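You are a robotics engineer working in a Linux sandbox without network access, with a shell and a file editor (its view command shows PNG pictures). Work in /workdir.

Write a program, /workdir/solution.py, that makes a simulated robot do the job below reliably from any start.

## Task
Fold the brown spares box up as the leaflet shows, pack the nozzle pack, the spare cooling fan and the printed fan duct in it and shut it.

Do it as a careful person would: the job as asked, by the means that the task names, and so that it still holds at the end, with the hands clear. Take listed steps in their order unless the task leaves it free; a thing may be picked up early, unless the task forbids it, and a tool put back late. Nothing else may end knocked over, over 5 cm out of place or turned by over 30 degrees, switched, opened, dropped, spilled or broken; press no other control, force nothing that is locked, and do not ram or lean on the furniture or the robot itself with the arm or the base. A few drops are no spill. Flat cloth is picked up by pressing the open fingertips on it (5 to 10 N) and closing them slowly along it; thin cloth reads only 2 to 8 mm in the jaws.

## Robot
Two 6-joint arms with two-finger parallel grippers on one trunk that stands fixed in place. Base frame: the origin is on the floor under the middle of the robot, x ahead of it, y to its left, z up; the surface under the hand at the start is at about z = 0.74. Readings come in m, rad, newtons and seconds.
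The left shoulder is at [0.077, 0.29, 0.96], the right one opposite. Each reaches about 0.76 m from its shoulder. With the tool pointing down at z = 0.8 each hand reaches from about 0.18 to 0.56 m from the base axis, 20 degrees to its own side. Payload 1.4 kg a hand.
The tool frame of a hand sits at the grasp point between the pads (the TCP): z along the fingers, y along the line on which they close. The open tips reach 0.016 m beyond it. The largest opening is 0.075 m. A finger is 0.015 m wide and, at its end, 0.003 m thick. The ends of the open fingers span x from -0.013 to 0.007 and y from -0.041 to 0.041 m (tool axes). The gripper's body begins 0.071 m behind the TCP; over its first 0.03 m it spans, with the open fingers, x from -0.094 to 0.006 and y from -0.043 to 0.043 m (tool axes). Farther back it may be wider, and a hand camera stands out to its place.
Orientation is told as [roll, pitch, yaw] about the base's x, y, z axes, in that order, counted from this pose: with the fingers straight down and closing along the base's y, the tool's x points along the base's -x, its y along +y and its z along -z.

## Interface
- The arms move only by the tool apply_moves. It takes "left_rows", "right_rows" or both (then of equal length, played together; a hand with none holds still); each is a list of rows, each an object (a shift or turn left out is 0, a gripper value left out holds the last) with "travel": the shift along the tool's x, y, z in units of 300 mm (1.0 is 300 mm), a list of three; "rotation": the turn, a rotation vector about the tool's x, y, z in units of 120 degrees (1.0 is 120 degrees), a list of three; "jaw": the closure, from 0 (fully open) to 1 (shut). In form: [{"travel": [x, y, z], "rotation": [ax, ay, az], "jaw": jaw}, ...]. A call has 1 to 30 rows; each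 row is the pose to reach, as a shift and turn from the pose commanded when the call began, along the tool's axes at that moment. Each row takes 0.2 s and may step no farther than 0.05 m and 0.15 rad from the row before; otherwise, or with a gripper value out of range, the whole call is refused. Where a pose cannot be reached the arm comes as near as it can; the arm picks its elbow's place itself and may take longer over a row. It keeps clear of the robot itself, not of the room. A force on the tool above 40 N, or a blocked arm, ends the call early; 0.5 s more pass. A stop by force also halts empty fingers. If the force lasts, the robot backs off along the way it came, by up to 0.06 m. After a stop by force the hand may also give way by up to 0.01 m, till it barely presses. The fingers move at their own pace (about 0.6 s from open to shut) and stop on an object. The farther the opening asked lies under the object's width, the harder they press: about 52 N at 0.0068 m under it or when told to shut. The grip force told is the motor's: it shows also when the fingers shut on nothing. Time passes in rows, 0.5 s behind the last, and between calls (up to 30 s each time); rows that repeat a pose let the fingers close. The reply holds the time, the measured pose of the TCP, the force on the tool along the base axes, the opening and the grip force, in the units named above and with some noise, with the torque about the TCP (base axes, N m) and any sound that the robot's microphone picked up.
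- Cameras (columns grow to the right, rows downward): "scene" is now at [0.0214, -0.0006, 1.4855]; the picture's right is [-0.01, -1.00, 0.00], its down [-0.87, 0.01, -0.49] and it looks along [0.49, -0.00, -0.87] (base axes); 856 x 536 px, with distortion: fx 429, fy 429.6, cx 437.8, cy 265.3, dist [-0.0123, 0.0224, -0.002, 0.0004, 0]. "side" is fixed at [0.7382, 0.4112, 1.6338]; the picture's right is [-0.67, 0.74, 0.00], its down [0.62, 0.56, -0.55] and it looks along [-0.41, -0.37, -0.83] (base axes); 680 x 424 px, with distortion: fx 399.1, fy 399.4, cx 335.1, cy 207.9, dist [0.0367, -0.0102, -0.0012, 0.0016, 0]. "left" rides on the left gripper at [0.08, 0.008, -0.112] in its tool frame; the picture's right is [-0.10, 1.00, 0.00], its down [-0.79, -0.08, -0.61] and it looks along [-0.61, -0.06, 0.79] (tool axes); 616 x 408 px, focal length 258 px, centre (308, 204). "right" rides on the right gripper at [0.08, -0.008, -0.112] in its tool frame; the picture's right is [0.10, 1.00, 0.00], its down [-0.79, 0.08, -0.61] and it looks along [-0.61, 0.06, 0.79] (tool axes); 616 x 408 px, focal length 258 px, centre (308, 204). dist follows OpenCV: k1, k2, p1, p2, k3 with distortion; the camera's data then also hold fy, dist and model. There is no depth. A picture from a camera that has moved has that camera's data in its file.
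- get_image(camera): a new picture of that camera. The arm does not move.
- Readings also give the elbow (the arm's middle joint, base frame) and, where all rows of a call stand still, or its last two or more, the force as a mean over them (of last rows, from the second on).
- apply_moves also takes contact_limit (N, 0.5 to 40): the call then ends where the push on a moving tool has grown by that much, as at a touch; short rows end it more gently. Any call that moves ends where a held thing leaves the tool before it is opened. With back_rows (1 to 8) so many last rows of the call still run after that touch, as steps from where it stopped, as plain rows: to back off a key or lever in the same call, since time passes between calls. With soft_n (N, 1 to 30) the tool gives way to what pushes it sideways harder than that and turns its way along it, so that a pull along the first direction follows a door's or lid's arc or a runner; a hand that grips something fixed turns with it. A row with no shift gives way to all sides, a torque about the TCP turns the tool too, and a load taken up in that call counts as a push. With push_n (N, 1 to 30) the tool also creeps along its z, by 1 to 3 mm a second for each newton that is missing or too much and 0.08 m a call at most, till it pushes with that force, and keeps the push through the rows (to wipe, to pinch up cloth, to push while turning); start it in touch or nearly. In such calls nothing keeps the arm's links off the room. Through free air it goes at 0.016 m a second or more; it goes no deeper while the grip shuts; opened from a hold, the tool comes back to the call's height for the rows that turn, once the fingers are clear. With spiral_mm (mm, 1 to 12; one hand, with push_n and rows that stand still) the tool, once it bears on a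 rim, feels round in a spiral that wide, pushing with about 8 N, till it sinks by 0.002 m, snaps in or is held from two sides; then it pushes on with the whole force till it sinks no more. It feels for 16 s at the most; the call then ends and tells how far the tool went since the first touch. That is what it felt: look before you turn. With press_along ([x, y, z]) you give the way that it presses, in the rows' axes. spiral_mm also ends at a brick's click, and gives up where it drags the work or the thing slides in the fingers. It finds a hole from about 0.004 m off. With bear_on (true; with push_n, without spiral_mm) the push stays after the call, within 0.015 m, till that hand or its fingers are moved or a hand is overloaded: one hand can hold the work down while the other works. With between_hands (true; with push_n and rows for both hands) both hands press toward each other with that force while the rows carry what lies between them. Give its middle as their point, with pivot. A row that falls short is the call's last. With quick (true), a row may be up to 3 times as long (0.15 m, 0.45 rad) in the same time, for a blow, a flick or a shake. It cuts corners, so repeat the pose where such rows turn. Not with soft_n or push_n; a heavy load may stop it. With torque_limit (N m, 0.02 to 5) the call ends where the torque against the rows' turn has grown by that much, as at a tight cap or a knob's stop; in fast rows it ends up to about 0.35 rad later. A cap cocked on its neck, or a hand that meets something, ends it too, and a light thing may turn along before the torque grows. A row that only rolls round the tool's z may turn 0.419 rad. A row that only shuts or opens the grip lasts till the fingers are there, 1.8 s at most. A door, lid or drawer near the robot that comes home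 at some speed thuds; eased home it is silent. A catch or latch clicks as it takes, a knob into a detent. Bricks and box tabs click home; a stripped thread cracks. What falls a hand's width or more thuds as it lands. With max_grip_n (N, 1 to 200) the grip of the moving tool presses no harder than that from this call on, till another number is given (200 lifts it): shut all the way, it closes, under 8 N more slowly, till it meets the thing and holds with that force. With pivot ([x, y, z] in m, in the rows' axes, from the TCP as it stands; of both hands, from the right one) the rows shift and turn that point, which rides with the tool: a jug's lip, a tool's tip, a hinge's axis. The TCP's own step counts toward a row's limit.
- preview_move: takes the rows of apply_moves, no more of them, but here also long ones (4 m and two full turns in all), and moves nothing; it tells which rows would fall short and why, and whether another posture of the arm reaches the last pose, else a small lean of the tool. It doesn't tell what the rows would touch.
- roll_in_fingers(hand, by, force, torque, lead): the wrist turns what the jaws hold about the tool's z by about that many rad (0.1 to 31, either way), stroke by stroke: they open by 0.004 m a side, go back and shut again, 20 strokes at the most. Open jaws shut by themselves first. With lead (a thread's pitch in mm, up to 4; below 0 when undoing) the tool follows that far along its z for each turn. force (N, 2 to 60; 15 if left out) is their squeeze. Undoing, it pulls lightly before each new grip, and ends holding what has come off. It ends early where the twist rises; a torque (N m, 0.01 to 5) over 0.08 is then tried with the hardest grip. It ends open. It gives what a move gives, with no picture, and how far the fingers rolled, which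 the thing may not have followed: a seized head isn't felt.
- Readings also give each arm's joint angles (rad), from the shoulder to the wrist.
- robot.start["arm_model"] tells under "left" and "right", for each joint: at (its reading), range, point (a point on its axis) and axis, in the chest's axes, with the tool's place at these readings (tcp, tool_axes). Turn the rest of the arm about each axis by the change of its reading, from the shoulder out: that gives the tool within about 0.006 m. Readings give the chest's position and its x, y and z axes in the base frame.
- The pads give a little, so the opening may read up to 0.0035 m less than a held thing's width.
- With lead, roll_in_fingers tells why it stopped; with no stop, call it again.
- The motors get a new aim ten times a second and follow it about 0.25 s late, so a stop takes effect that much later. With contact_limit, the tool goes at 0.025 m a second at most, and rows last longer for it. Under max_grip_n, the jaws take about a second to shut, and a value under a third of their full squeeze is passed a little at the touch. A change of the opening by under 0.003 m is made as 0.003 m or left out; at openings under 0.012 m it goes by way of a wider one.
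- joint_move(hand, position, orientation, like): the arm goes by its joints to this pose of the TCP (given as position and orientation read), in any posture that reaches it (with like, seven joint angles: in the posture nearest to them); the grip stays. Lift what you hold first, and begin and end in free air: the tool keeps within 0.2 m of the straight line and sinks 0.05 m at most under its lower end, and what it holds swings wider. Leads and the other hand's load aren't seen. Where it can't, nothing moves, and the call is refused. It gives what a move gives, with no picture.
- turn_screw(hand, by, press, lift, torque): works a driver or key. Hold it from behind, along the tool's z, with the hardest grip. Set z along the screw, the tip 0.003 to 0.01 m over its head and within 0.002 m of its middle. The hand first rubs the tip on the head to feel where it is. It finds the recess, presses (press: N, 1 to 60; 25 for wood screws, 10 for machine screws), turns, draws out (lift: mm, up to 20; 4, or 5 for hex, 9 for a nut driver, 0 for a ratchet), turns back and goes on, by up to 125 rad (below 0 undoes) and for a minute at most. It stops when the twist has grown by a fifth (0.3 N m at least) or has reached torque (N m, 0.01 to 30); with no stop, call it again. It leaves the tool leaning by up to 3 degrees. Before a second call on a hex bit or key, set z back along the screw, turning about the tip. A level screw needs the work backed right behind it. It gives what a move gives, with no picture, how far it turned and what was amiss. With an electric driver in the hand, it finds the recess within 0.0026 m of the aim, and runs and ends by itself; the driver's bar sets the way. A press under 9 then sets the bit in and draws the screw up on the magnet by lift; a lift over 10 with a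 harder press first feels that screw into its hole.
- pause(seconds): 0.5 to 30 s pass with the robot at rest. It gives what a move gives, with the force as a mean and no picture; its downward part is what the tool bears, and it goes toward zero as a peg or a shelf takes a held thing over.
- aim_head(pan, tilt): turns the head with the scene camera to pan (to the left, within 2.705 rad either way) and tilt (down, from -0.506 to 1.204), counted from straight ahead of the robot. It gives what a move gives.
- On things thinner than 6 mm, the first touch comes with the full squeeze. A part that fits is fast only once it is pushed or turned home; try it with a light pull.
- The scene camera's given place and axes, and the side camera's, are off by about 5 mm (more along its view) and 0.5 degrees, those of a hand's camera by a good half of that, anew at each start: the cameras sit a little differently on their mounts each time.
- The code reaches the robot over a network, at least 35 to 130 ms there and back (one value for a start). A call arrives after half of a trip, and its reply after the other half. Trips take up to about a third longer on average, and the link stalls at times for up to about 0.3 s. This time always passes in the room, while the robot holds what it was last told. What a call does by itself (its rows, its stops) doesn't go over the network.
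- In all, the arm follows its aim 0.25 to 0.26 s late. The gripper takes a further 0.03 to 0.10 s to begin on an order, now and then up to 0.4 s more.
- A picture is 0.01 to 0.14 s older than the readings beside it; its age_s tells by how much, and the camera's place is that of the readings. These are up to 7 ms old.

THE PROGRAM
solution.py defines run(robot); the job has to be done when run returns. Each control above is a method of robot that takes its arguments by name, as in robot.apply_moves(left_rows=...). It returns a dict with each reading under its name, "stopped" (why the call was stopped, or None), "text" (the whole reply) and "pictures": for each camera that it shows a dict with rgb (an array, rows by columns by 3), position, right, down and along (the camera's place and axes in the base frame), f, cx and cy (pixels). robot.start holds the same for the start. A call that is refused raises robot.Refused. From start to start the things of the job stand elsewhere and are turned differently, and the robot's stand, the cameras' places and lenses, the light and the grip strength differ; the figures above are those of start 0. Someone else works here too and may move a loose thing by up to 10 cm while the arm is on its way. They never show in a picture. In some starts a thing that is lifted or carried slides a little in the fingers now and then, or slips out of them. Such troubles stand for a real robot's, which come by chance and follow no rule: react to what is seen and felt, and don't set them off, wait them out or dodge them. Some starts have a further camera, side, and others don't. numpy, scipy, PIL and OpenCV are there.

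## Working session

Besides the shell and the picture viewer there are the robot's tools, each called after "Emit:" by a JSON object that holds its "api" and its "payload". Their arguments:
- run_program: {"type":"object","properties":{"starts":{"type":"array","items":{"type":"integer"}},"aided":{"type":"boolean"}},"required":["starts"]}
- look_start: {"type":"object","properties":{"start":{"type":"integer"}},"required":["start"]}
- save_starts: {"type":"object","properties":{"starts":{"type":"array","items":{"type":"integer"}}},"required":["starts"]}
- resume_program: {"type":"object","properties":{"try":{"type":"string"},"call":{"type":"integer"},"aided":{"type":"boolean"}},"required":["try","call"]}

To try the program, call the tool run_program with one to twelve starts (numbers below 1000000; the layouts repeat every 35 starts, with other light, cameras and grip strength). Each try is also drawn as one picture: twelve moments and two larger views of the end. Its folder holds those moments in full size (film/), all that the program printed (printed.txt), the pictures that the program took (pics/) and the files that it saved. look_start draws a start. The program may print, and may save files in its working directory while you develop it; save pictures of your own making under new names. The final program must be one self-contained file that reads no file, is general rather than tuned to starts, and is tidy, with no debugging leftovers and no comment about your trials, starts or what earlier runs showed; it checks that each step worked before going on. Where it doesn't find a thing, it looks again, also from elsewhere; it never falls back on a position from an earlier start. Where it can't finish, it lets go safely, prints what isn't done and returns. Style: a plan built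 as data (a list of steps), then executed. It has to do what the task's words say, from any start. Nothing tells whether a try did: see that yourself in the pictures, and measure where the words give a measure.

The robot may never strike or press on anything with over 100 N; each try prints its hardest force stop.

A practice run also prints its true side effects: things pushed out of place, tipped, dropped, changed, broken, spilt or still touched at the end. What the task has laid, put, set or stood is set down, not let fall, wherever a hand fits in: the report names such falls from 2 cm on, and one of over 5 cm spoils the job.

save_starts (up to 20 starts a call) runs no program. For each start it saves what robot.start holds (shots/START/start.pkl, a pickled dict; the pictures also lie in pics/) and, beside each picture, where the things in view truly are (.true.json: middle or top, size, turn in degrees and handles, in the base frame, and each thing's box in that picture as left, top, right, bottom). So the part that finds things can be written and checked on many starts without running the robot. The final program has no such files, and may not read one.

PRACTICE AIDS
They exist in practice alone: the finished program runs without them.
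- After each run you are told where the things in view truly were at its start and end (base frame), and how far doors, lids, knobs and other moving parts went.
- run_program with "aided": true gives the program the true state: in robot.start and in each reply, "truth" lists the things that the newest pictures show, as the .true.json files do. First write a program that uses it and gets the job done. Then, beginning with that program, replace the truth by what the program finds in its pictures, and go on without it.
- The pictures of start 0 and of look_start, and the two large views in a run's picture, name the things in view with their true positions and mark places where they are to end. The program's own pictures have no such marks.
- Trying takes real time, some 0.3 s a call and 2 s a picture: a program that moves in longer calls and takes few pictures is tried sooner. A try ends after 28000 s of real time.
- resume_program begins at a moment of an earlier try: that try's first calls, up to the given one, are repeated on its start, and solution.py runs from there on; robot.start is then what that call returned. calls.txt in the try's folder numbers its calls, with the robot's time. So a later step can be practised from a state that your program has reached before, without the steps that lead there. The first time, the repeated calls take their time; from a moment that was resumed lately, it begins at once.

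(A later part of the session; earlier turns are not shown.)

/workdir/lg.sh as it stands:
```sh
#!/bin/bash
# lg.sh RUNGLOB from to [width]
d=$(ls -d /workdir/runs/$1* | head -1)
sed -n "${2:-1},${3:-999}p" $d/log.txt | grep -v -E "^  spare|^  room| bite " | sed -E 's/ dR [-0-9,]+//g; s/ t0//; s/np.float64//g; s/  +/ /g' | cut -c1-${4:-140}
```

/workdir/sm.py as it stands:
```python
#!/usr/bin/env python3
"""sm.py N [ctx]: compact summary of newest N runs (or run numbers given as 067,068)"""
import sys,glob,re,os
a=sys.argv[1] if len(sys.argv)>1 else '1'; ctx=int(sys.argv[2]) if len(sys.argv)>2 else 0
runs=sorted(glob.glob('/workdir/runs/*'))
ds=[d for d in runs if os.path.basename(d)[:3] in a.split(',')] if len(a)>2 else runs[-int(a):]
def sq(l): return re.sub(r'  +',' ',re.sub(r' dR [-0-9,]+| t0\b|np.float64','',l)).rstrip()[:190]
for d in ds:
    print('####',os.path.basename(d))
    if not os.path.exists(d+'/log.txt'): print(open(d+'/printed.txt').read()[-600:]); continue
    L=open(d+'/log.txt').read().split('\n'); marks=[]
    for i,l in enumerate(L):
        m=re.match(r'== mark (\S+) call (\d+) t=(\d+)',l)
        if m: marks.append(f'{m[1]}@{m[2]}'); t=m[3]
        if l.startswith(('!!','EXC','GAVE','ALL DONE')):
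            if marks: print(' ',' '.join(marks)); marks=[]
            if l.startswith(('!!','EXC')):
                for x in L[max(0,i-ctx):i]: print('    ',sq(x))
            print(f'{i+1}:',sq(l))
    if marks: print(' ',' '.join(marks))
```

```bash
cd /workdir && cat src/90_plan.py src/99_run.py; ./sm.py 082 | grep -A12 start56; ./sm.py 084
```

```text
# ---------------------------------------------------------------- the job

class Job(Packer):

    def raise_side(self, hand, name):
        if self.box[name] < 25:
            self.lay_box(hand, *self.lane)
        self.raise_panel(hand, name, 49.2, 89, 84, beyond=6, places=(0, 20, -20))

    def raise_first_side(self, hand):
        handy = self.arms[hand].points[0] + 0.38 * X
        sides = sorted(("sideL", "sideR"), key=lambda name: norm(Crease(self.box, name).origin - handy) - self.box[name])
        for name in sides:
            with suppress(OutOfReach):
                self.raise_panel(hand, name, 49.2, 89, 60, beyond=6, places=(0, 25, -25))
            if self.box[name] > 40:
                return
        raise Setback(f"the {hand} arm reaches neither side")

    def crease_inner_wall(self, enough=47):
        self.raise_panel("left", "inner", 46.8, 54, enough, (3, 41), 0, places=(0, -15, 15, -30, 30))

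    def curl_inner_wall(self):
        for _ in range(4):
            self.crease_inner_wall(44)
            if self.box["inner"] > 85:
                return
            self.pinch("left", "inner", 46.8, 170, [53], range(-20, 21, 5), 30)
            self.gauge("left", "inner", 32, 93)
        if self.box["inner"] <= 85:
            raise Setback("the inner wall does not curl")

    def raise_front_wall(self, enough=47):
        for _ in range(6):
            start = self.box["front"]
            if start > enough:
                return
            inset = np.interp(start, (0, 26, 33), (12, 16, 22))
            peak = self.pinch("left", "front", 56, 89, [inset], (-20, -25, -15, -30), 50)
            self.belief.expect(6, top=self.box["top"], inner=self.box["inner"])
            self.gauge("left", "front", start, rest_angle(peak))
        if self.box["front"] <= enough:
            raise Setback("the front wall does not stay up")

    def rolled(self):
        return self.box["front"] > 84 and "click" in self.heard

    def lock_roll(self):
        if not self.rolled():
            self.raise_front_wall(42)
            self.pin("left", [(0, 100, 1.4), (0, 150, 1.4), (-40, 150, 1.4)], 10, (15, 0))
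            self.heard = ""
            self.staple("right")
            self.press_ridge("left")
            self.park("right")
            self.view()
            self.belief.loosen(0.006, 2)
            self.look("left", self.guesses(ROLL_CHOICES))
        if not self.rolled():
            raise Setback("the tabs are not in their slots")
        self.belief.lock("front", "top", "inner", "sideL", "sideR", "fearL", "fearR")

    def card_outside(self, camera):
        """The area (m2) over which card shows beyond the outline of the shut box."""
        view = TopView(camera, self.box.at(0, 0, 50), (0.125, 0.11), 0.001, self.room.hides)
        covered = self.box.folded(**SHUT).cast(camera.p, view.points.reshape(-1, 3))[0] >= 0
        covered = cv2.dilate(covered.reshape(view.seen.shape).astype(np.uint8), view.brush(0.004)) > 0
        beneath = camera.p + (view.points - camera.p) * (camera.p[2] - TABLE) / (camera.p - view.middle)[2]
        wood = block_distance(beneath, *self.room.blocks["board"]) < 0.025
        return (view.seen & view.shows_card() & ~covered & ~wood).sum() * view.pitch ** 2

    def shut_lid(self):
        if self.box["back"] + self.box["lid"] < 165:
            self.sweep("left", 66)
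            self.tuck_flap("right")
        self.park("left")
        self.view("right")
        self.belief.loosen(0.008, 3)
        outside = self.card_outside(self.look("right", self.guesses([SHUT])))
        log('  outside',round(outside*1e6),fm([self.box['back'],self.box['lid']]))
        if outside > 0.0003:
            self.belief.unsettle("back", "lid")
            raise Setback("the lid is not shut with its wings and flap inside")
        self.park()

    def let_go(self):
        """Take both hands off the work and out of the way; a spare in the fingers stays there."""
        for hand in HANDS:
            here = self.here(hand)
            gap = 0.0 if self.carrying and hand == "right" else min(here.gap + 0.015, OPEN)
            free = here.changed(0.003 * Z, gap=gap)
            with suppress(Setback):
                self.follow(0.004, HOLD, **{hand: [free] * 3 + [free.changed(-0.04 * free.R[:, 2]), above(free, 0.07)]
                                            if here.tip[2] < TABLE + 0.2 else free})
        self.park()
        if self.arms["right"].gap < 0.012:
            self.carrying = None

    def recover(self, nearer):
        """Let go, find everything anew and put the box back in its lane, or a little nearer than that."""
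        self.let_go()
        self.refind_box()
        self.search("leaflet or the board", self.find_surroundings)
        for name in SPARES:
            if name in self.stowed:
                self.note_spare(name, self.box.at(*self.stowed[name][0]), self.box.yaw + self.stowed[name][1])
            elif not (self.carrying and self.carrying[0] == name):
                self.search(name, partial(self.find_spare, name, reach=0.45))
        if self.lane and self.box["lid"] < 50:
            astray = abs(self.box.yaw) > 12 or (abs(self.box_course()[-1].p - self.box.p) > (0.02, 0.04, 1)).any()
            if nearer and not astray:
                self.lane = np.subtract(self.lane, (0.008, 0.012, 0))
                self.slide_box("left", self.box_course())
            if nearer or astray:
                self.lay_box("left", *self.lane)
                self.park("left")

    def give_up(self):
        with suppress(Setback, self.robot.Refused):
            if self.carrying:
                self.set_spare_down("right", partial(self.halts, "right"))
        with suppress(Setback, self.robot.Refused):
            self.let_go()


PLAN = [
    ("find the things", Job.survey),
    ("gauge the left arm", Job.calibrate, "left"),
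    ("look again", Job.survey),
    ("raise one side", Job.raise_first_side, "left"),
    ("lay the box ready", Job.lay_box, "left", 0.108, 0.41, 0.21),
    ("clear the way", Job.park, "left"),
    ("gauge the right arm", Job.calibrate, "right"),
    ("raise the near side", Job.raise_side, "left", "sideL"),
    ("raise the far side", Job.raise_side, "left", "sideR"),
    ("crease the inner wall", Job.crease_inner_wall),
    ("draw the box near", Job.lay_box, "left", 0.075, 0.41, 0.21),
    *[("fold an ear in", Job.fold_ear, "left", ear) for ear in ("fearL", "fearR", "bearR", "bearL")],
    ("curl the inner wall", Job.curl_inner_wall),
    ("raise the front wall", Job.raise_front_wall),
    ("lay the box between the arms", Job.lay_box, "left", 0.105, 0.405, 0.14),
    ("roll the front wall over till its tabs click", Job.lock_roll),
    ("crease the flap", Job.raise_panel, "left", "flap", 39.8, 55, 49),
    *[("fold a wing in", partial(Job.raise_panel, beyond=3, places=(0, 10, -10)), "left", wing, 40.5, 95, 90)
      for wing in ("wingL", "wingR")],
    ("lift the lid", Job.lift_lid, "left"),
    ("stand the back wall up", Job.stand_lid, "left"),
    ("clear the way", Job.park, "left"),
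    *[("pack the " + name, Job.pack, "right", name) for name in BERTHS],
    ("shut the lid", Job.shut_lid),
]


def carry_out(job, label, action, *arguments):
    """Take one step of the plan, starting anew from a fresh look after a setback; returns whether it worked."""
    setbacks = []
    while len(setbacks) < 6:
        try:
            if setbacks:
                job.recover(nearer=isinstance(setbacks[-1], OutOfReach))
            action(job, *arguments)
            return True
        except (Setback, job.robot.Refused) as setback:
            print(f"{label}: {setback}")
            setbacks.append(setback)
            setback_log(job,setback)
    return False


def run(robot):
    job = Job(robot)
    for done, step in enumerate(PLAN):
        if not carry_out(job, *step):
            job.give_up()
            print("Not done: " + "; ".join(label for label, *_ in PLAN[done:]))
            return
    print("The box is folded, packed and shut.")
#### 082_start56
  0@6 1@19 2@24 3@56 4@64 5@65 6@76 7@84 8@108 9@124 10@131 11@147 12@164 13@180 14@197 15@205 16@229 17@236 18@288 19@304 20@337 21@361 22@376
310: !! SETBACK the back wall does not stay up stand_lid
  23@424 24@425 25@437 26@449 27@461
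393: !! SETBACK the box is not as it was thought to be look < shut_lid
424: !! SETBACK the box is not as it was thought to be look < shut_lid
455: !! SETBACK the box is not as it was thought to be look < shut_lid
486: !! SETBACK the box is not as it was thought to be look < shut_lid
518: !! SETBACK the box is not as it was thought to be look < shut_lid
520: EXC RuntimeError('too many setbacks') setback_log:2450 < carry_out:2334 < steps:2455 < <lambda>:2458
#### 082_start58
  0@6 1@19 2@24 3@51 4@59 5@60 6@72 7@80 8@96 9@120 10@120 11@135 12@152 13@168 14@185 15@193 16@217 17@224 18@275 19@299 20@331 21@355 22@371 23@391 24@392 25@404 26@417 27@443 28@484
374: ALL DONE
#### 084_start56
  23@401 24@402 25@414 26@426 27@438
93: !! SETBACK stopped in row 1 (left hand): the held thing left the tool; the commanded pose is now the play < follow < tuck_flap < shut_lid
123: !! SETBACK the box is not as it was thought to be look < shut_lid
172: !! SETBACK the flap does not go in tuck_flap < shut_lid
221: !! SETBACK the flap does not go in tuck_flap < shut_lid
233: !! SETBACK stopped in row 13 (right hand): the force on the tool passed its limit at 40 N (the readin play < follow < pin < sweep < shut_lid
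280: !! SETBACK the flap does not go in tuck_flap < shut_lid
282: EXC RuntimeError('too many setbacks') setback_log:2471 < carry_out:2355 < steps:2476 < <lambda>:2479
```

```bash
cd /workdir && ./lg.sh 084_start56 1 125 230; cat exp/_dev.py
```

```text
-- 23 stand the back wall up @376
 sweep (-1, -30) 0.558207080310865
 pin ((0, -64.3, 50.4), 0, -45, 0) 0.48
 look 378 r 395/552 -0,2,1 [25/37] 
379 pinned r:-19,-96,-4 e -19,-32,-55 F 0,0,2 g0/41 | box -1,12,-0 y1 front=89 inner=87 fearL=90 top=92 flap=63 fearR=90 wingL=100 sideL=90 wingR=101 sideR=90
 look 382 r 386/533 -1,1,1 [25/37] 
383 pinned r:-17,-94,-3 e -17,-33,-53 F -4,-2,4 g0/41 | box -2,13,-0 y2 
 look 386 r 375/500 -0,-1,-0 [25/37] 
387 pinned r:1,-59,50 e 1,-1,-0 F -4,-2,11 g0/41 | box -2,12,1 y1 
389 swept l:0,145,127 e 0,4,-3 F -0,0,-0 g62/0 | r:0,-59,49 e 0,-1,-1 F -1,-1,13 g0/40 | box -2,12,2 y1 t1 lid=5
392 swept 0.3,-1.6,-0.4 l:-1,66,128 e -1,-0,-1 F 1,1,-0 g62/0 | r:0,-59,49 e 0,-1,-1 F -1,-1,12 g0/42 | box -2,12,1 y1 t1 lid=7 back=89 bearL=91
395 swept 0.4,-3.6,-1.7 l:6,47,96 e 6,3,1 F -0,2,2 g62/0 | r:1,-61,49 e 1,-3,-1 F 0,-1,12 g0/41 | box -2,11,4 y1 t3 lid=29 bearR=91
396 swept 0.4,-3.6,-1.7 l:5,45,89 e 5,0,3 F -1,3,2 g54/0 | r:0,-60,49 e 0,-2,-1 F 1,0,10 g0/41 | box -3,11,2 y1 t1 lid=35
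399 off l:0,177,107 e 0,2,0 F -1,-2,0 g55/0 | r:-2,-86,106 e -2,0,-2 F 2,2,-1 g0/41 | box -3,11,-0 y1 lid=17 back=47
 look 401 l 383/488 -1,0,-0 [26/26] 
== mark 23 call 401 t=1286
-- 24 clear the way @401
== mark 24 call 402 t=1289
-- 25 pack the cooling fan @402
 move cooling fan 1.29,0.00,-45.00,0.00
 range 62,73,85,92,93,87,79,71,66,57 626,-317,749 68
405 down r:206,-464,8 e -2,-1,-3 F -5,1,1 g65/0 | box -3,11,-0 y1 
406 shut r:207,-463,11 e -1,1,-1 F -3,-0,0 g40/9 | box -3,11,-0 y1 
407 lifted r:200,-480,85 e -1,-1,-5 F 11,-3,-2 g40/9 | box -3,11,-0 y1 
 look 409 r 206/310 -4,3,3 [22/29] 
410 set r:29,33,3 e -2,-2,-1 F 2,0,0 g40/9 | box -4,11,-0 y1 
412 off r:32,14,94 e 1,-1,-2 F 8,7,-1 g50/0 | box -4,11,-0 y1 
 look 414 r 389/559 -0,-0,-0 [26/37] 
== mark 25 call 414 t=1328
-- 26 pack the fan duct @414
 move fan duct 1.37,270.00,-30.00,0.00
 range 66,69,69,73,77,79,80,80,77,71 538,-271,757 68
417 down r:107,-408,16 e -0,1,-0 F -0,0,1 g54/0 | box -4,11,-0 y1 
418 shut r:106,-408,14 e -2,1,-3 F 0,0,-1 g28/13 | box -4,11,-0 y1 
419 lifted r:95,-404,95 e -1,-0,-2 F 1,-0,-1 g28/13 | box -4,11,-0 y1 
 look 421 r 185/247 -2,0,1 [16/25] 
422 set r:-31,21,5 e 0,0,3 F 1,1,3 g28/14 | box -4,11,-0 y1 bearL=89
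424 off r:-31,6,96 e -0,-1,-3 F -2,-0,-1 g37/0 | box -4,11,-0 y1 
 look 426 r 371/557 0,0,-1 [25/37] 
== mark 26 call 426 t=1368
-- 27 pack the nozzle pack @426
 move nozzle pack 1.32,270.00,-30.00,0.00
 range 82,86,89,89,85,80,75,71,64,59 470,-241,741 68
429 down r:55,-383,9 e 2,-0,5 F -2,-0,6 g74/0 | box -4,11,-0 y1 
430 shut r:57,-381,10 e 4,1,4 F -1,-0,2 g58/14 | box -4,11,-0 y1 
431 lifted r:41,-377,84 e -1,1,-2 F -0,0,-1 g58/14 | box -4,11,-0 y1 
 look 433 r 270/351 -3,2,2 [5/10] 
434 set r:-4,-19,1 e -4,0,-1 F 2,1,1 g58/14 | box -4,11,-0 y1 
436 off r:-1,-34,96 e -1,-1,-3 F 0,1,-1 g68/0 | box -4,11,-0 y1 
 look 438 r 367/559 -0,0,-1 [24/37] 
== mark 27 call 438 t=1407
-- 28 shut the lid @438
 sweep (-1, -15) 0.3224935741690671
 pin ((0, -64.3, 50.4), 0, -45, 0) 0.35
 look 440 r 303/496 1,2,0 [19/30] 
441 pinned r:-17,-96,-3 e -17,-31,-54 F 3,-0,3 g0/40 | box -4,12,-0 y1 
 look 444 r 315/486 -0,-1,-0 [17/27] 
445 pinned r:2,-61,47 e 2,-0,-3 F 2,1,11 g0/39 | box -4,11,-0 y1 
447 swept l:0,93,144 e 0,3,-1 F 2,2,-1 g62/0 | r:2,-61,47 e 2,-0,-3 F 2,1,11 g0/40 | box -4,11,1 y1 lid=20 back=69
449 swept 0.5,-1.7,-1.1 l:-0,41,122 e -0,1,-1 F -3,-1,1 g62/0 | r:2,-61,47 e 2,-0,-3 F 2,2,11 g0/40 | box -4,11,1 y1 lid=25 back=90
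452 swept 0.5,-1.9,-2.5 l:1,35,89 e 1,-1,1 F 0,1,3 g62/1 | r:2,-61,47 e 2,-0,-3 F 3,1,11 g0/40 | box -4,11,-0 y1 lid=44
454 swept 0.6,-2.3,-3.2 l:1,31,71 e 1,1,1 F 0,2,4 g55/1 | r:2,-61,47 e 2,-0,-3 F 1,1,10 g0/40 | box -4,11,-0 y1 lid=63
 paddle {'pitch': 0}
 look 457 r 188/359 2,-1,0 [0/0] 
 tuck 68,62,90
462 flap -0.4,0.6,-0.5 l:1,31,68 e 1,0,-1 F 2,1,1 g55/0 | r:0,-73,67 e 0,-1,-1 F 4,2,1 g0/40 | box -3,11,-0 y1 flap=68 lid=68
466 flap -0.5,1.5,-0.5 l:1,31,68 e 1,-0,-1 F 1,2,1 g55/0 | r:0,-62,63 e 0,-1,-1 F -1,-2,0 g0/40 | box -3,10,-0 y1 flap=88
467 low -0.5,1.5,-0.5 l:-0,31,67 e -0,1,-2 F 2,1,1 g55/0 | r:-0,-61,56 e -0,-1,-1 F -6,-5,1 g0/39 | box -3,11,-0 y1 back=88 lid=73
469 push 5 68 l:-1,31,66 e -1,2,1 F -1,1,6 g55/1 | r:-8,-61,58 e -8,-1,1 F 5,4,-0 g0/40 | box -4,11,-0 y1 
471 push 7 68 l:-1,31,66 e -1,2,1 F 0,2,8 g55/1 | r:-8,-62,57 e -8,-2,-0 F -10,-10,0 g0/40 | box -3,11,-0 y1 flap=86
473 push 9 68 l:-1,31,66 e -1,2,2 F -0,2,11 g55/2 | r:-8,-62,57 e -8,-2,0 F -10,-9,1 g0/40 | box -3,11,-0 y1 
475 push 12 67 l:-0,30,67 e -0,1,3 F 1,2,14 g55/4 | r:-8,-62,59 e -8,-2,2 F -3,-3,0 g0/40 | box -3,11,-0 y1 
477 push 15 65 l:-1,30,69 e -1,1,4 F 0,2,19 g56/5 | r:-7,-62,59 e -7,-2,2 F -5,-6,2 g0/40 | box -3,11,-0 y1 flap=83 lid=75
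479 push 18 65 l:-1,29,69 e -1,0,4 F -2,3,21 g56/6 | r:-8,-62,58 e -8,-2,1 F -4,-5,1 g0/40 | box -3,11,-0 y1 
481 back l:-2,37,71 e -2,2,-4 F 1,0,-2 g55/0 | r:-2,-100,68 e -2,0,-2 F 8,5,-1 g0/40 | box -3,14,-0 y2 back=86 lid=68 flap=65
484 flap 0.0,0.0,0.0 l:-3,33,65 e -3,2,-4 F 1,1,2 g55/1 | r:2,-72,68 e 2,0,0 F -8,-6,-0 g0/40 | box -3,14,-0 y2 back=90 lid=72
489 flap -0.1,1.4,-0.4 l:-2,33,64 e -2,2,-4 F 0,2,2 g55/0 | r:1,-62,63 e 1,-1,-1 F -8,-7,0 g0/40 | box -3,13,-0 y2 flap=75
493 low -0.3,2.4,-1.5 l:-2,33,63 e -2,2,-6 F -0,2,2 g55/1 | r:1,-61,58 e 1,-1,1 F -2,-5,2 g0/40 | box -3,13,-0 y2 back=88 lid=77
495 push 5 71 l:-2,33,63 e -2,4,-1 F 0,3,6 g55/1 | r:0,-61,57 e 0,-1,0 F -3,-7,2 g0/41 | box -3,13,-0 y2 flap=72
497 push 7 76 l:-2,34,59 e -2,5,-5 F -1,1,8 g55/2 | r:-1,-56,58 e -1,4,1 F -4,-6,2 g0/40 | box -3,15,-0 y3 flap=57 back=87 lid=84
499 push 9 80 l:-2,33,57 e -2,4,-8 F -1,1,7 g55/3 | r:-3,-33,62 e -3,27,5 F -7,-5,0 g0/40 | box -3,15,-0 y3 flap=41 lid=87
500 out l:-3,33,56 e -3,6,-1 F -1,3,9 g56/5 | r:-3,-92,63 e -3,0,-3 F -6,-4,0 g0/40 | box -3,14,-0 y3 
501 home 82 l:-2,31,56 e -2,5,5 F -2,4,13 g56/6 | r:-2,-92,63 e -2,0,-3 F -1,0,0 g0/40 | box -2,13,-0 y3 back=90 flap=39
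502 home 81 l:-1,31,57 e -1,4,6 F -5,3,15 g56/6 | r:-2,-92,63 e -2,0,-3 F -0,0,-0 g0/40 | box -2,13,-0 y3 flap=36
503 home 81 l:-2,30,57 e -2,4,6 F -5,3,18 g56/7 | r:-2,-92,63 e -2,0,-3 F -1,0,-1 g0/40 | box -2,13,-0 y3 
 >> 504 stopped in row 1 (left hand): the held thing left the tool; the commanded pose is now the measured one
!! SETBACK stopped in row 1 (left hand): the held thing left the tool; the commanded pose is now the play < follow < tuck_flap < shut_lid
504 at l:-2,47,39 e 0,0,0 F 0,-0,0 g55/1 | r:-1,-93,63 e 0,0,0 F -0,1,-0 g0/40 | box -0,4,-0 y3 back=86 lid=82
 box 0.64 409,122,740 2
 look 514 l 330/461 4,-12,-1 [0/0] 
 look 515 l 327/459 -0,0,0 [0/0] 
 sweep (-1, 0) 0.3504136034024249
 pin ((0, -64.3, 50.4), 0, -45, 0) 0.33
 look 519 r 384/579 -0,2,1 [29/37] 
520 pinned r:-18,-93,-3 e -18,-29,-53 F -0,-1,4 g0/0 | box -2,14,-0 y2 bearR=89 back=52
 look 523 r 392/552 -3,1,-0 [32/37] 
524 pinned r:1,-65,45 e 1,-4,-6 F 1,1,10 g1/4 | box -5,15,1 y2 lid=52
526 swept l:0,66,79 e 0,2,-1 F 2,1,-1 g63/0 | r:0,-64,45 e 0,-3,-6 F 0,-0,9 g1/3 | box -5,15,1 y2 back=70 lid=57
528 swept 0.2,-0.8,-1.1 l:-1,46,71 e -1,-1,1 F -2,-0,2 g64/0 | r:-0,-64,45 e -0,-3,-6 F 1,1,10 g1/3 | box -5,15,-0 y2 back=83 flap=48 lid=64
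530 swept 0.1,-0.6,-0.6 l:-0,30,73 e -0,0,-0 F 2,1,-1 g63/0 | r:-0,-64,45 e -0,-3,-6 F 1,-0,9 g1/3 | box -5,15,1 y2 back=86 lid=67
534 swept 0.4,-2.9,-1.0 l:-0,32,69 e -0,2,-1 F -1,2,0 g55/0 | r:1,-65,45 e 1,-4,-6 F 0,-1,10 g1/3 | box -5,15,1 y2 back=90 lid=64
 paddle {'pitch': 0}
 look 537 r 175/315 3,-3,-0 [0/0] 
 tuck 74,49,88
542 flap -0.4,0.5,-0.6 l:-1,33,65 e -1,2,-4 F 0,0,2 g55/0 | r:2,-72,68 e 2,0,-0 F 5,3,1 g0/0 | box -4,14,-0 y2 flap=51 back=86 lid=77
547 flap -0.2,1.9,-0.5 l:-1,33,64 e -1,2,-5 F -1,1,1 g55/1 | r:-0,-62,65 e -0,-1,1 F -2,-3,1 g0/0 | box -4,14,-0 y2 flap=69
548 low -0.2,1.9,-0.5 l:-1,33,64 e -1,2,-5 F -1,0,2 g55/0 | r:-0,-62,58 e -0,-2,1 F 8,1,3 g0/0 | box -4,14,-0 y2 flap=71 lid=80
550 push 5 82 l:-1,34,56 e -1,5,-9 F -1,0,4 g55/0 | r:-2,-42,61 e -2,18,4 F 5,4,-0 g0/0 | box -5,17,-0 y2 flap=42 lid=87
551 out l:-1,33,55 e -1,6,-2 F -1,1,8 g55/3 | r:-1,-91,64 e -1,1,-2 F 3,3,0 g0/0 | box -5,17,-0 y2 back=88 flap=36
552 home 83 l:-2,32,55 e -2,6,4 F 1,3,10 g55/5 | r:-1,-91,64 e -1,1,-2 F 2,2,-1 g0/0 | box -5,17,-0 y2 flap=32
553 home 84 l:-2,32,55 e -2,6,3 F -1,3,15 g55/4 | r:-1,-91,64 e -1,1,-2 F 2,0,-1 g0/0 | box -5,17,-0 y2 flap=28
554 home 83 l:-2,32,55 e -2,5,4 F 1,3,14 g56/6 | r:-1,-91,64 e -1,1,-2 F 3,1,-0 g0/0 | box -4,17,-0 y2 flap=22
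555 home 82 l:-2,31,56 e -2,5,5 F 2,4,16 g56/6 | r:-1,-91,64 e -1,1,-2 F 2,2,0 g0/0 | box -4,17,-0 y2 flap=21
557 off l:-1,78,96 e 0,-3,0 F 5,2,-3 g75/0 | r:-1,-91,64 e -1,1,-2 F 2,1,-0 g0/0 | box -4,9,-0 y2 lid=54 back=54
 look 560 r 145/491 1,17,-2 [0/0] lid=88/53 flap=86/37
!! SETBACK the box is not as it was thought to be look < shut_lid
560 at l:-89,351,239 e -1,-2,0 F 0,0,-1 g75/0 | r:-75,-24,202 e -2,2,2 F -3,-3,-2 g75/0 | box -4,9,-0 y2 flap=37
 box 0.64 408,114,740 3


# ================================================================ DEV HARNESS
import os, pickle, time, traceback
TRUTH={'left side':'sideL','right side':'sideR','left front ear':'fearL','right front ear':'fearR','left back ear':'bearL','right back ear':'bearR','front wall':'front','wall top':'top','inner wall':'inner','back wall':'back','lid':'lid','left lid wing':'wingL','right lid wing':'wingR','lid flap':'flap','':'box','nozzle pack':'pack','spare cooling fan':'fan','printed fan duct':'duct'}
def log(*a):
    with open('log.txt','a') as f: print(*a,file=f)
SHOWN={}
def fm(v,k=1,d=0): return ','.join(f'{x*k:.{d}f}' for x in np.ravel(v))
class Spy:
    def __init__(s,robot):
        s.r=robot; s.start=robot.start; s.Refused=robot.Refused; s.n=0; s.truth={}; s.fresh={}; s.note(robot.start); s.t=0; s.hook=None
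    def note(s,r):
        s.t=r.get('t',0) or getattr(s,'t',0); s.reply=r
        if 'truth' in r:
            s.fresh={}
            for t in r['truth']:
                n=TRUTH.get(t['name'].replace('brown spares box','').strip())
                if n: s.truth[n]=s.fresh[n]=t
        return r
    def __getattr__(s,name):
        def call(**k):
            s.n+=1; r=s.note(getattr(s.r,name)(**k))
            ex=[l for l in r.get('text','').split('\n') if l and not l.startswith(('stops so','left_','right_','t:','chest','head','left joints','right joints'))]
            if ex and name!='get_image': log('    >>',s.n,' '.join(ex)[:200])
            return r
        return call
def plain(rig):
    B=rig.belief
    return dict(n=rig.robot.n,box=(B.box.p,B.box.R,B.box.angles),scene=B.scene,P=B.P,seen=B.seen_at,locked=B.locked,blocks=rig.room.blocks,truth=rig.robot.truth,
        arms={h:dict(vars(a)) for h,a in rig.arms.items()},goal={h:dict(vars(g)) for h,g in rig.goal.items()},extra={k:v for k,v in vars(rig).items() if k not in ('robot','arms','belief','room','goal')})
def mark(rig,name):
    pickle.dump(plain(rig),open(f'mark_{name}.pkl','wb')); log(f'== mark {name} call {rig.robot.n} t={rig.robot.t:.0f}')
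def restore(robot,path):
    import glob
    run,name=path.split(':'); d=pickle.load(open((glob.glob(f'/workdir/runs/{run}')+glob.glob(f'/workdir/runs/{run}_*'))[0]+f'/mark_{name}.pkl','rb'))
    rig=TOP.__new__(TOP); rig.robot=robot; robot.n=d['n']; robot.truth={**d['truth'],**robot.truth}; rig.arms={}; rig.goal={}
    for h in HANDS:
        a=Arm.__new__(Arm); a.adrift=False; vars(a).update(d['arms'][h]); rig.arms[h]=a
        rig.goal[h]=Pose(**{k:v for k,v in d['goal'][h].items() if k!='point'})
    B=rig.belief=Belief(rig.arms); B.box=Box(*d['box']); B.scene=d['scene']; B.P=d['P']; B.seen_at=d['seen']; B.locked=d.get('locked',[])
    rig.room=Room(rig.arms); rig.room.blocks=d['blocks']; rig.heard=''; rig.table_edge=0.2; rig.glance=None; rig.spares={}; rig.tried=[]; rig.stowed={}; rig.lane=None; rig.carrying=None; vars(rig).update(d['extra'])
    return rig
def show(rig,tag='',hands=''):
    s=rig.robot; b=rig.box; o=f'{s.n:3d} {tag}'
    for h in hands:
        h={'l':'left','r':'right'}[h]; a=rig.arms[h]; g=rig.goal[h]; me=rig.here(h).by(g.finger)
        o+=f" {h[0]}:{fm(b.R.T@(me.tip-b.p),1e3)} e {fm(b.R.T@(me.tip-g.tip),1e3)} dR {fm(np.degrees(b.R.T@rotvec(me.R@g.R.T)))} F {fm(b.R.T@a.force)} g{a.gap*1e3:.0f}/{a.grip:.0f} |"
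    t=s.fresh.get('box')
    if t: o+=f" box {fm(b.R.T@(np.array(t['centre'])-b.p),1e3)} y{t['yaw']-b.yaw:.0f} t{t['tilt']}"
    ch=[(n,t['now']) for n,t in s.fresh.items() if 'now' in t and abs(t['now']-SHOWN.get(n,0))>1.5]; SHOWN.update(ch)
    log(o,' '.join(f"{n}={v:.0f}" for n,v in ch))
def beliefs(rig):
    log('    belief',' '.join(f"{n}={rig.box[n]:.0f}±{rig.belief.spread(n):.0f}" for n in NAMES[1:] if abs(rig.box[n])>.7 or rig.belief.spread(n)>1))
def cheat(rig,spread=2):
    rig.belief.expect(spread,**{n:t['now'] for n,t in rig.robot.fresh.items() if 'now' in t and (abs(t['now'])>.5 or abs(rig.box[n])>.5)})
def overlay(rig,name,edges,ok):
    im=edges.camera.image.astype(np.uint8)[...,::-1].copy()
    for (u,v),k in zip(edges.uv,ok): cv2.circle(im,(int(u*8),int(v*8)),6,(0,255,0) if k else (0,0,255),-1,cv2.LINE_AA,3)
    os.makedirs('ov',exist_ok=True); cv2.imwrite(f'ov/{rig.robot.n:03d}_{name}.png',im)
def peek(rig,name):
    if name in HANDS: a=rig.box.R.T@(rig.here(name).tip-rig.box.p)
    e,ok=rig.look(name); overlay(rig,name,e,ok)
    d=fm(rig.box.R.T@(rig.here(name).tip-rig.box.p)-a,1e3,1) if name in HANDS else ''
    log(f'    look {rig.robot.n} {name} {ok.sum()}/{len(ok)} {d}')
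def snap(rig,name='scene'): rig.robot.get_image(camera=name)
def runner(f,state=None):
    def run(robot):
        spy=Spy(robot); rig=restore(spy,state) if state else TOP(spy)
        try: f(rig)
        except Exception as e:
            log('EXC',repr(e),' < '.join(f'{x.name}:{x.lineno}' for x in traceback.extract_tb(e.__traceback__)[:0:-1])); show(rig,'end','lr'); snap(rig)
    return run
def dev_start(rig):
    """truth-aided start: place the box, calibrate both hands"""
    t=rig.robot.truth['box']; rig.belief.place(*t['centre'][:2],t['yaw'],0.002,0.6)
    rig.room.blocks['leaflet']=(np.array([t['centre'][0]+0.28,t['centre'][1]+.05,TABLE+.13]),np.eye(3),np.array([.08,.22,.135]))
    for h in HANDS: rig.belief.see_fingers(Camera(rig.robot.start['pictures'][h]),h)
def park(rig,h):
    a=rig.arms[h]; s=1 if h=='left' else -1
    rig.go(h,Pose([0.30,s*0.48,0.98],tool_axes(-Z,camera=np.array([-1,-s*.6,0]))))
def calibrate(rig,h,views):
    for (x,y,z),yaw,tilt in views:
        R=rig.box.R@about(Z,yaw)@about(X,tilt[0])@about(Y,tilt[1])@tool_axes(-Z,camera=-X)
        try: rig.go(h,Pose(rig.box.at(x,y,z),R))
        except Setback as e: log('   skip',e); continue
        peek(rig,h)
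def remark(rig):
    rig.room.blocks['leaflet']=leaflet_block(0.569,0.162,8.5)
    for a in rig.arms.values():
        if not hasattr(a,'wanted'): a.wanted=a.aim; a.lead=np.zeros(6)
def trace(tag,rig,hands=''):
    show(rig,tag,hands if hands=="lr" else hands[:1])
def seen_log(rig,name,before,e,ok):
    overlay(rig,name,e,ok); T=rig.robot.fresh; d=''
    if name in HANDS:
        now=rig.belief.snapshot(); a=rig.box.R.T@(rig.here(name).tip-rig.box.p); rig.belief.shift_from(before,np.zeros(STATES))
        d=fm(a-rig.box.R.T@(rig.here(name).tip-rig.box.p),1e3); rig.belief.shift_from(now,np.zeros(STATES))
    w=getattr(rig,'tried',None) and rig.tried[-1][0]; m=e.panel==INDEX.get(w or 'base'); d+=f' [{ok[m].sum()}/{m.sum()}]' if w and len(m) else ''
    log(f'    look {rig.robot.n} {name[0]} {ok.sum()}/{len(ok)} {d}',' '.join(f"{n}={rig.box[n]:.0f}/{T[n]['now']:.0f}" for n in NAMES[1:] if n in T and abs(rig.box[n]-T[n]['now'])>6.5))
def peek(rig,name): return rig.look(name)
_wait=Rig.wait
def _w(rig,t):
    _wait(rig,t)
    if getattr(rig,'check_aim',0):
        for h,a in rig.arms.items():
            p,R,pts,ax=a.chain(a.q); J=a.jacobian(p,pts,ax); w=np.r_[a.force,rig.robot.reply[h+'_ft_torque']]
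            log('   aim',h,fm(a.aim-a.q,1e3),'est',fm(-J.T@w/SERVO,1e3),'tip err',fm((J@(a.aim-a.q+J.T@w/SERVO))[:3],1e3,1))
Rig.wait=_w
TOP=Job
def setback_log(rig,e):
    log('!! SETBACK',str(e)[:90],' < '.join(f'{x.name}' for x in traceback.extract_tb(e.__traceback__)[:0:-1])); show(rig,'at','lr'); rig.robot.fails=getattr(rig.robot,'__dict__').get('fails',0)+1
    if rig.robot.fails>MAXFAIL: raise RuntimeError('too many setbacks')
MAXFAIL=5
def steps(rig,first=0,last=99):
    for k,step in list(enumerate(PLAN))[first:last+1]:
        log(f'-- {k} {step[0]} @{rig.robot.n}')
        if not carry_out(rig,*step): log('GAVE UP'); snap(rig); return
        mark(rig,str(k))
    log('ALL DONE')
```

```bash
cd /workdir && cat src/20_arm.py | sed -n 1,110p; sed -n 1,60p src/55_survey.py
```

```text
# ---------------------------------------------------------------- arms

JOINTS = [0, 1, 3, 4, 5, 6]                       # of the seven told, the third is fixed
SERVO = np.array([80, 80, 80, 10, 10, 10.0])      # N m per rad
REACH = 0.016                                     # fingertips beyond the TCP
OPEN = 0.075

# What is estimated of an arm, with its spread at the outset.
ERRORS = {
    "zero": np.radians([1.5, 1.5, 1.5, 2, 2, 2]),                 # joint zeros
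    "foot": np.array([0.007, 0.007, 0.005, 0.01, 0.01, 0.01]),    # place of the arm's foot
    "mount": np.array([0.003, 0.003, 0.003, 0.006, 0.006, 0.006]),  # hand camera
    "flex": np.array([1e-6, 0.0007, 0.0015, 0.004, 0.006, 1e-6]),   # rad per N m between motor and link
    "play": np.array([0.002, 0.0015, 0.0015, 0.003, 0.004, 0.004]),  # the rest, valid near one posture
}
USUAL_FLEX = np.array([0.001, 0.001, 0.0012, 0.012, 0.012, 0.012])
FRICTION = np.array([0.0032, 0.0062, 0.0055, 0.004, 0.0038, 0.0038])    # rad by which a joint trails
BACKLASH = np.array([0.003, 0, 0, 0, 0.001, 0.0005])


def damped(J, error):
    """A bounded least-squares step of the joints."""
    step = np.linalg.solve(J.T @ J + 5e-5 * np.eye(6), J.T @ error)
    return step * 0.4 / max(0.4, abs(step).max())


class Arm:
    """Kinematics of one arm, as read and as it truly is."""

    def __init__(self, hand, start):
        model, chest = start["arm_model"][hand], np.array(start["chest position"], float)
        self.hand = hand
        self.rest = np.array(model["at"])[JOINTS]
        self.limits = np.array(model["range"])[JOINTS].T
        self.points = np.array(model["point"])[JOINTS] + chest
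        self.axes = unit(np.array(model["axis"])[JOINTS])
        self.tcp, self.tool = np.array(model["tcp"]) + chest, squared_up(model["tool_axes"])
        self.skews = np.array([skew(a) for a in self.axes])
        self.errors = {name: np.zeros(6) for name in ERRORS}
        p, R = read_pose(start, hand)
        camera = Camera(start["pictures"][hand])
        self.eye, self.eye_axes = R.T @ (camera.p - p), R.T @ camera.R
        self.read(start)
        self.aim_here()
        self.adrift = False          # a stop leaves the commanded pose known only roughly

    def read(self, reply):
        self.q = np.array(reply[self.hand + "_joint angles"])[JOINTS]
        self.told = read_pose(reply, self.hand)
        self.gap = reply[self.hand + "_finger_gap"]
        self.grip = reply[self.hand + "_grip_force"]
        self.force = np.array(reply[self.hand + "_contact_force"])

    def aim_here(self):
        self.wanted, self.lead = self.q.copy(), np.zeros(6)
        self.aim, self.aim_pose = self.q.copy(), self.told

    def rows(self, path):
        """Rows that take the joints along the path, each aimed ahead by what its friction holds back."""
        (origin, axes), rows, self.aims = self.aim_pose, [], []
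        for q, gap in path:
            self.lead = np.clip(self.lead + 2.5 * (q - self.wanted), -FRICTION, FRICTION)
            self.wanted, self.aim = q, np.clip(q + self.lead, self.limits[0] + 0.005, self.limits[1] - 0.005)
            p, R = self.aim_pose = self.chain(self.aim)[:2]
            self.aims.append((self.wanted, self.aim, self.aim_pose))
            rows.append({"travel": (axes.T @ (p - origin) / 0.3).tolist(),
                         "rotation": (rotvec(axes.T @ R) / np.radians(120)).tolist(),
                         "jaw": float(np.clip(1 - gap / OPEN, 0, 1))})
        return rows

    def facing(self, bearing):
        """An easy posture with the arm turned this way (rad)."""
        here = np.arctan2(*np.cross(self.axes[1], Z)[1::-1])
        first = self.rest[0] + (bearing - here) * np.sign(self.axes[0, 2])
        return np.array([first, 0.4, 1.4, 1.3, 1.57, 0.0])

    def chain(self, q):
        """TCP, tool axes, joint points and joint axes by the model alone."""
        d = (q - self.rest)[:, None, None]
        steps = np.eye(3) + np.sin(d) * self.skews + (1 - np.cos(d)) * self.skews @ self.skews
        R, t, points, axes = np.eye(3), np.zeros(3), np.empty((6, 3)), np.empty((6, 3))
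        for i in range(6):
            points[i], axes[i] = R @ self.points[i] + t, R @ self.axes[i]
            R = R @ steps[i]
            t = points[i] - R @ self.points[i]
        return R @ self.tcp + t, R @ self.tool, points, axes

    @staticmethod
    def jacobian(point, points, axes):
        r = point - points
        sweep = axes[:, [1, 2, 0]] * r[:, [2, 0, 1]] - axes[:, [2, 0, 1]] * r[:, [1, 2, 0]]
        return np.vstack([sweep.T, axes.T])

    def weight(self, q):
        """Torque of the arm's own weight on each joint."""
        _, R, at, axes = self.chain(q)
        places = np.array([at[0], (at[1] + at[2]) / 2, (at[2] + at[3]) / 2, (at[3] + at[4]) / 2, at[5],
                           at[5] + 0.04 * R[:, 2]])
        weights = 9.81 * np.array([0, 1.47, 0.98, 0.47, 0.4, 0.6])
        borne = np.cumsum(weights[::-1])[::-1, None]
        lever = np.cumsum((places * weights[:, None])[::-1], 0)[::-1] - borne * at
        return axes[:, 1] * lever[:, 0] - axes[:, 0] * lever[:, 1]

    def load(self, q, aim):
        return self.weight(q) - SERVO * (aim - q)

    def slip(self, q, aim):
        """How far the links stand from their motors."""
        e = self.errors
        slack = BACKLASH * np.tanh((aim - q) / 0.002)
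# ---------------------------------------------------------------- getting ready

GLANCES = ((0.1, 1.0), (0.5, 1.0), (-0.4, 1.0), (0.1, 0.75))      # pan and tilt of the head
ROLL = dict(front=90, top=90, inner=90)
SHUT = dict(back=88, lid=93, flap=86, wingL=99, wingR=99)
ROLL_CHOICES = [ROLL, *[dict(front=front, top=35, inner=83) for front in (54, 70)],
                *[dict(front=front, top=2, inner=88) for front in (35, 54)]]
LID_CHOICES = [SHUT, dict(back=87, lid=83, flap=55), dict(back=85, lid=65, flap=60),
               *[dict(back=back, lid=lid, flap=60) for back in (50, 68, 85) for lid in (20, 45)],
               *[dict(back=back, lid=0, flap=60) for back in (0, 16, 32, 48)]]
FOLD_CHOICES = [LID_CHOICES, ROLL_CHOICES, *[[{name: angle} for angle in range(0, 101, 16)] for name in NAMES[1:]]]
BLANK_MIDDLE = (0, 50, 0)


class Surveyor(Rig):
    """Finds the things on the table."""

    def __init__(self, robot):
        super().__init__(robot)
        self.table_edge, self.glance, self.spares = 0.0, None, {}
        self.stowed = {}          # place (mm) and yaw in the box of each spare that is packed
        self.carrying = None      # name of the spare in the right hand, with the side and pitch of the grip
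        for hand in HANDS:
            self.belief.see_fingers(Camera(robot.start["pictures"][hand]), hand)

    def park(self, *hands):
        for hand in hands or HANDS:
            side = 1 if hand == "left" else -1
            R = tool_axes(-Z, camera=np.array([-1, -0.6 * side, 0]))
            self.go(hand, Pose((0.30, side * 0.48, 0.98), R, 0.0 if self.carrying and hand == "right" else OPEN))

    def search(self, what, find):
        """Turn the head from glance to glance till find succeeds on its picture."""
        for glance in sorted(GLANCES, key=lambda g: g != self.glance):
            if glance != self.glance:
                self.take(self.robot.aim_head(pan=glance[0], tilt=glance[1]))
                self.belief.forget_scene()
                self.glance = glance
            if find(self.picture("scene")):
                return
        raise Setback(f"the {what} is not to be seen")

    def unsure(self):
        """The choices of angles for the creases that were being bent when last seen."""
        return next((choices for choices in FOLD_CHOICES if self.belief.spread(next(iter(choices[0]))) > 20), [{}])

    def find_box(self, camera):
        box = self.box
        view = TopView(camera, (*box.p[:2], TABLE), (0.3, 0.5), 0.004, self.room.hides)
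        if "board" in self.room.blocks:
            view.seen &= block_distance(view.points, *self.room.blocks["board"]) > 0.006
        card, on_table = view.shows_card(), view.points[..., 0] > self.table_edge
        shapes = [[(box.folded(**choice).corners(name) - box.p) @ box.R for name in NAMES] for choice in self.unsure()]
        for most in (40,) if self.belief.locked else (40, 180) if box.angles.any() else (180,):
            yaws = round(box.yaw) + np.arange(-most, most, 4)
            fit, foot, yaw = max((view.find(card, shape, yaws, 0.016, on_table) for shape in shapes), key=itemgetter(0))
            log('  box',f'{fit:.2f}',fm(foot,1e3),yaw)
            if fit > 0.7:
                break
        if fit > 0.4:
```

```bash
cd /workdir && grep -n "def finger_edges" -A22 src/30_vision.py; cat dev/off.py; ls runs/082_start56 runs/082_start56/pics | head -80; ls shots
```

```text
145:def finger_edges(gap):
146-    """Points and directions along the outline of both fingertips, in the tool frame."""
147-    points, along = [], []
148-    for side in (-1, 1):
149-        line = (FINGER_LINE + Y * gap / 2) * [1, side, 1]
150-        for j, (a, b) in enumerate(zip(line, line[1:])):
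151-            for share in [0.5] * 4 if j == 1 else np.linspace(0.2, 0.85, 5):
152-                points.append(a + (b - a) * share)
153-                along.append(unit(b - a) * side)
154-    return np.array(points), np.array(along)
155-
156-
"""offline: camera of a saved picture under the belief of a mark"""
import sys; sys.path.insert(0,'/workdir/dev')
from dry import *
from PIL import Image
def load(run,n,name):
    d=glob.glob(f'/workdir/runs/{run}*')[0]; j=json.load(open(f'{d}/pics/{n:03d}_{name}.json')); j['rgb']=np.array(Image.open(f'{d}/pics/{n:03d}_{name}.png').convert('RGB')); return j
def pics(run,name):
    d=glob.glob(f'/workdir/runs/{run}*')[0]; return sorted(int(os.path.basename(f).split('_')[0]) for f in glob.glob(f'{d}/pics/*_{name}.png'))
def cam(rig,run,n,name):
    c=Camera(load(run,n,name),white_balance(load(run,0,name)))
    if name in HANDS:
        a=rig.arms[name]; R=c.R@a.eye_axes.T; p=c.p-R@a.eye; q=a.facing(np.arctan2(*(p-a.points[0])[1::-1]))
        for _ in range(100):
            h,A,pts,ax=a.chain(q); q=np.clip(q+damped(a.jacobian(h,pts,ax),np.r_[p-h,rotvec(R@A.T)]),*a.limits)
        a.q=q; a.aim=q.copy(); a.errors['play']=np.zeros(6)
    rig.belief.set_camera(c,name); c.mark_robot(rig.room.hides); return c
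def start_truth(s): return {k:(np.array(t['centre']),t['yaw']) for k,t in truth(s).items() if k in('pack','fan','duct')}
KEY={PACK:'pack',FAN:'fan',DUCT:'duct'}
def draw(c,name,foot,yaw,im,col):
    uv=c.project(SPARES[name]@about(Z,yaw).T+foot); cv2.polylines(im,[cv2.convexHull(np.int32(uv*8))],True,col,1,cv2.LINE_AA,3)
runs/082_start56:
calls.txt
film
film.png
log.txt
mark_0.pkl
mark_1.pkl
mark_10.pkl
mark_11.pkl
mark_12.pkl
mark_13.pkl
mark_14.pkl
mark_15.pkl
mark_16.pkl
mark_17.pkl
mark_18.pkl
mark_19.pkl
mark_2.pkl
mark_20.pkl
mark_21.pkl
mark_22.pkl
mark_23.pkl
mark_24.pkl
mark_25.pkl
mark_26.pkl
mark_27.pkl
mark_3.pkl
mark_4.pkl
mark_5.pkl
mark_6.pkl
mark_7.pkl
mark_8.pkl
mark_9.pkl
ov
pics
printed.txt
solution.py

runs/082_start56/pics:
000_left.json
000_left.png
000_right.json
000_right.png
000_scene.json
000_scene.png
000_side.json
000_side.png
005_scene.json
005_scene.png
006_scene.json
006_scene.png
007_scene.json
007_scene.png
009_left.json
009_left.png
012_left.json
012_left.png
014_left.json
014_left.png
017_left.json
017_left.png
020_left.json
020_left.png
022_left.json
022_left.png
027_scene.json
027_scene.png
028_scene.json
028_scene.png
029_scene.json
029_scene.png
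032_left.json
032_left.png
040_left.json
040_left.png
044_left.json
044_left.png
052_left.json
052_left.png
055_left.json
0
1
10
11
12
13
14
15
16
17
18
19
2
20
21
22
23
24
25
26
27
28
29
3
30
31
32
33
34
4
5
6
62
7
70
71
72
73
74
75
77
78
8
81
82
83
84
86
9
90
93
94
95
97
98
```

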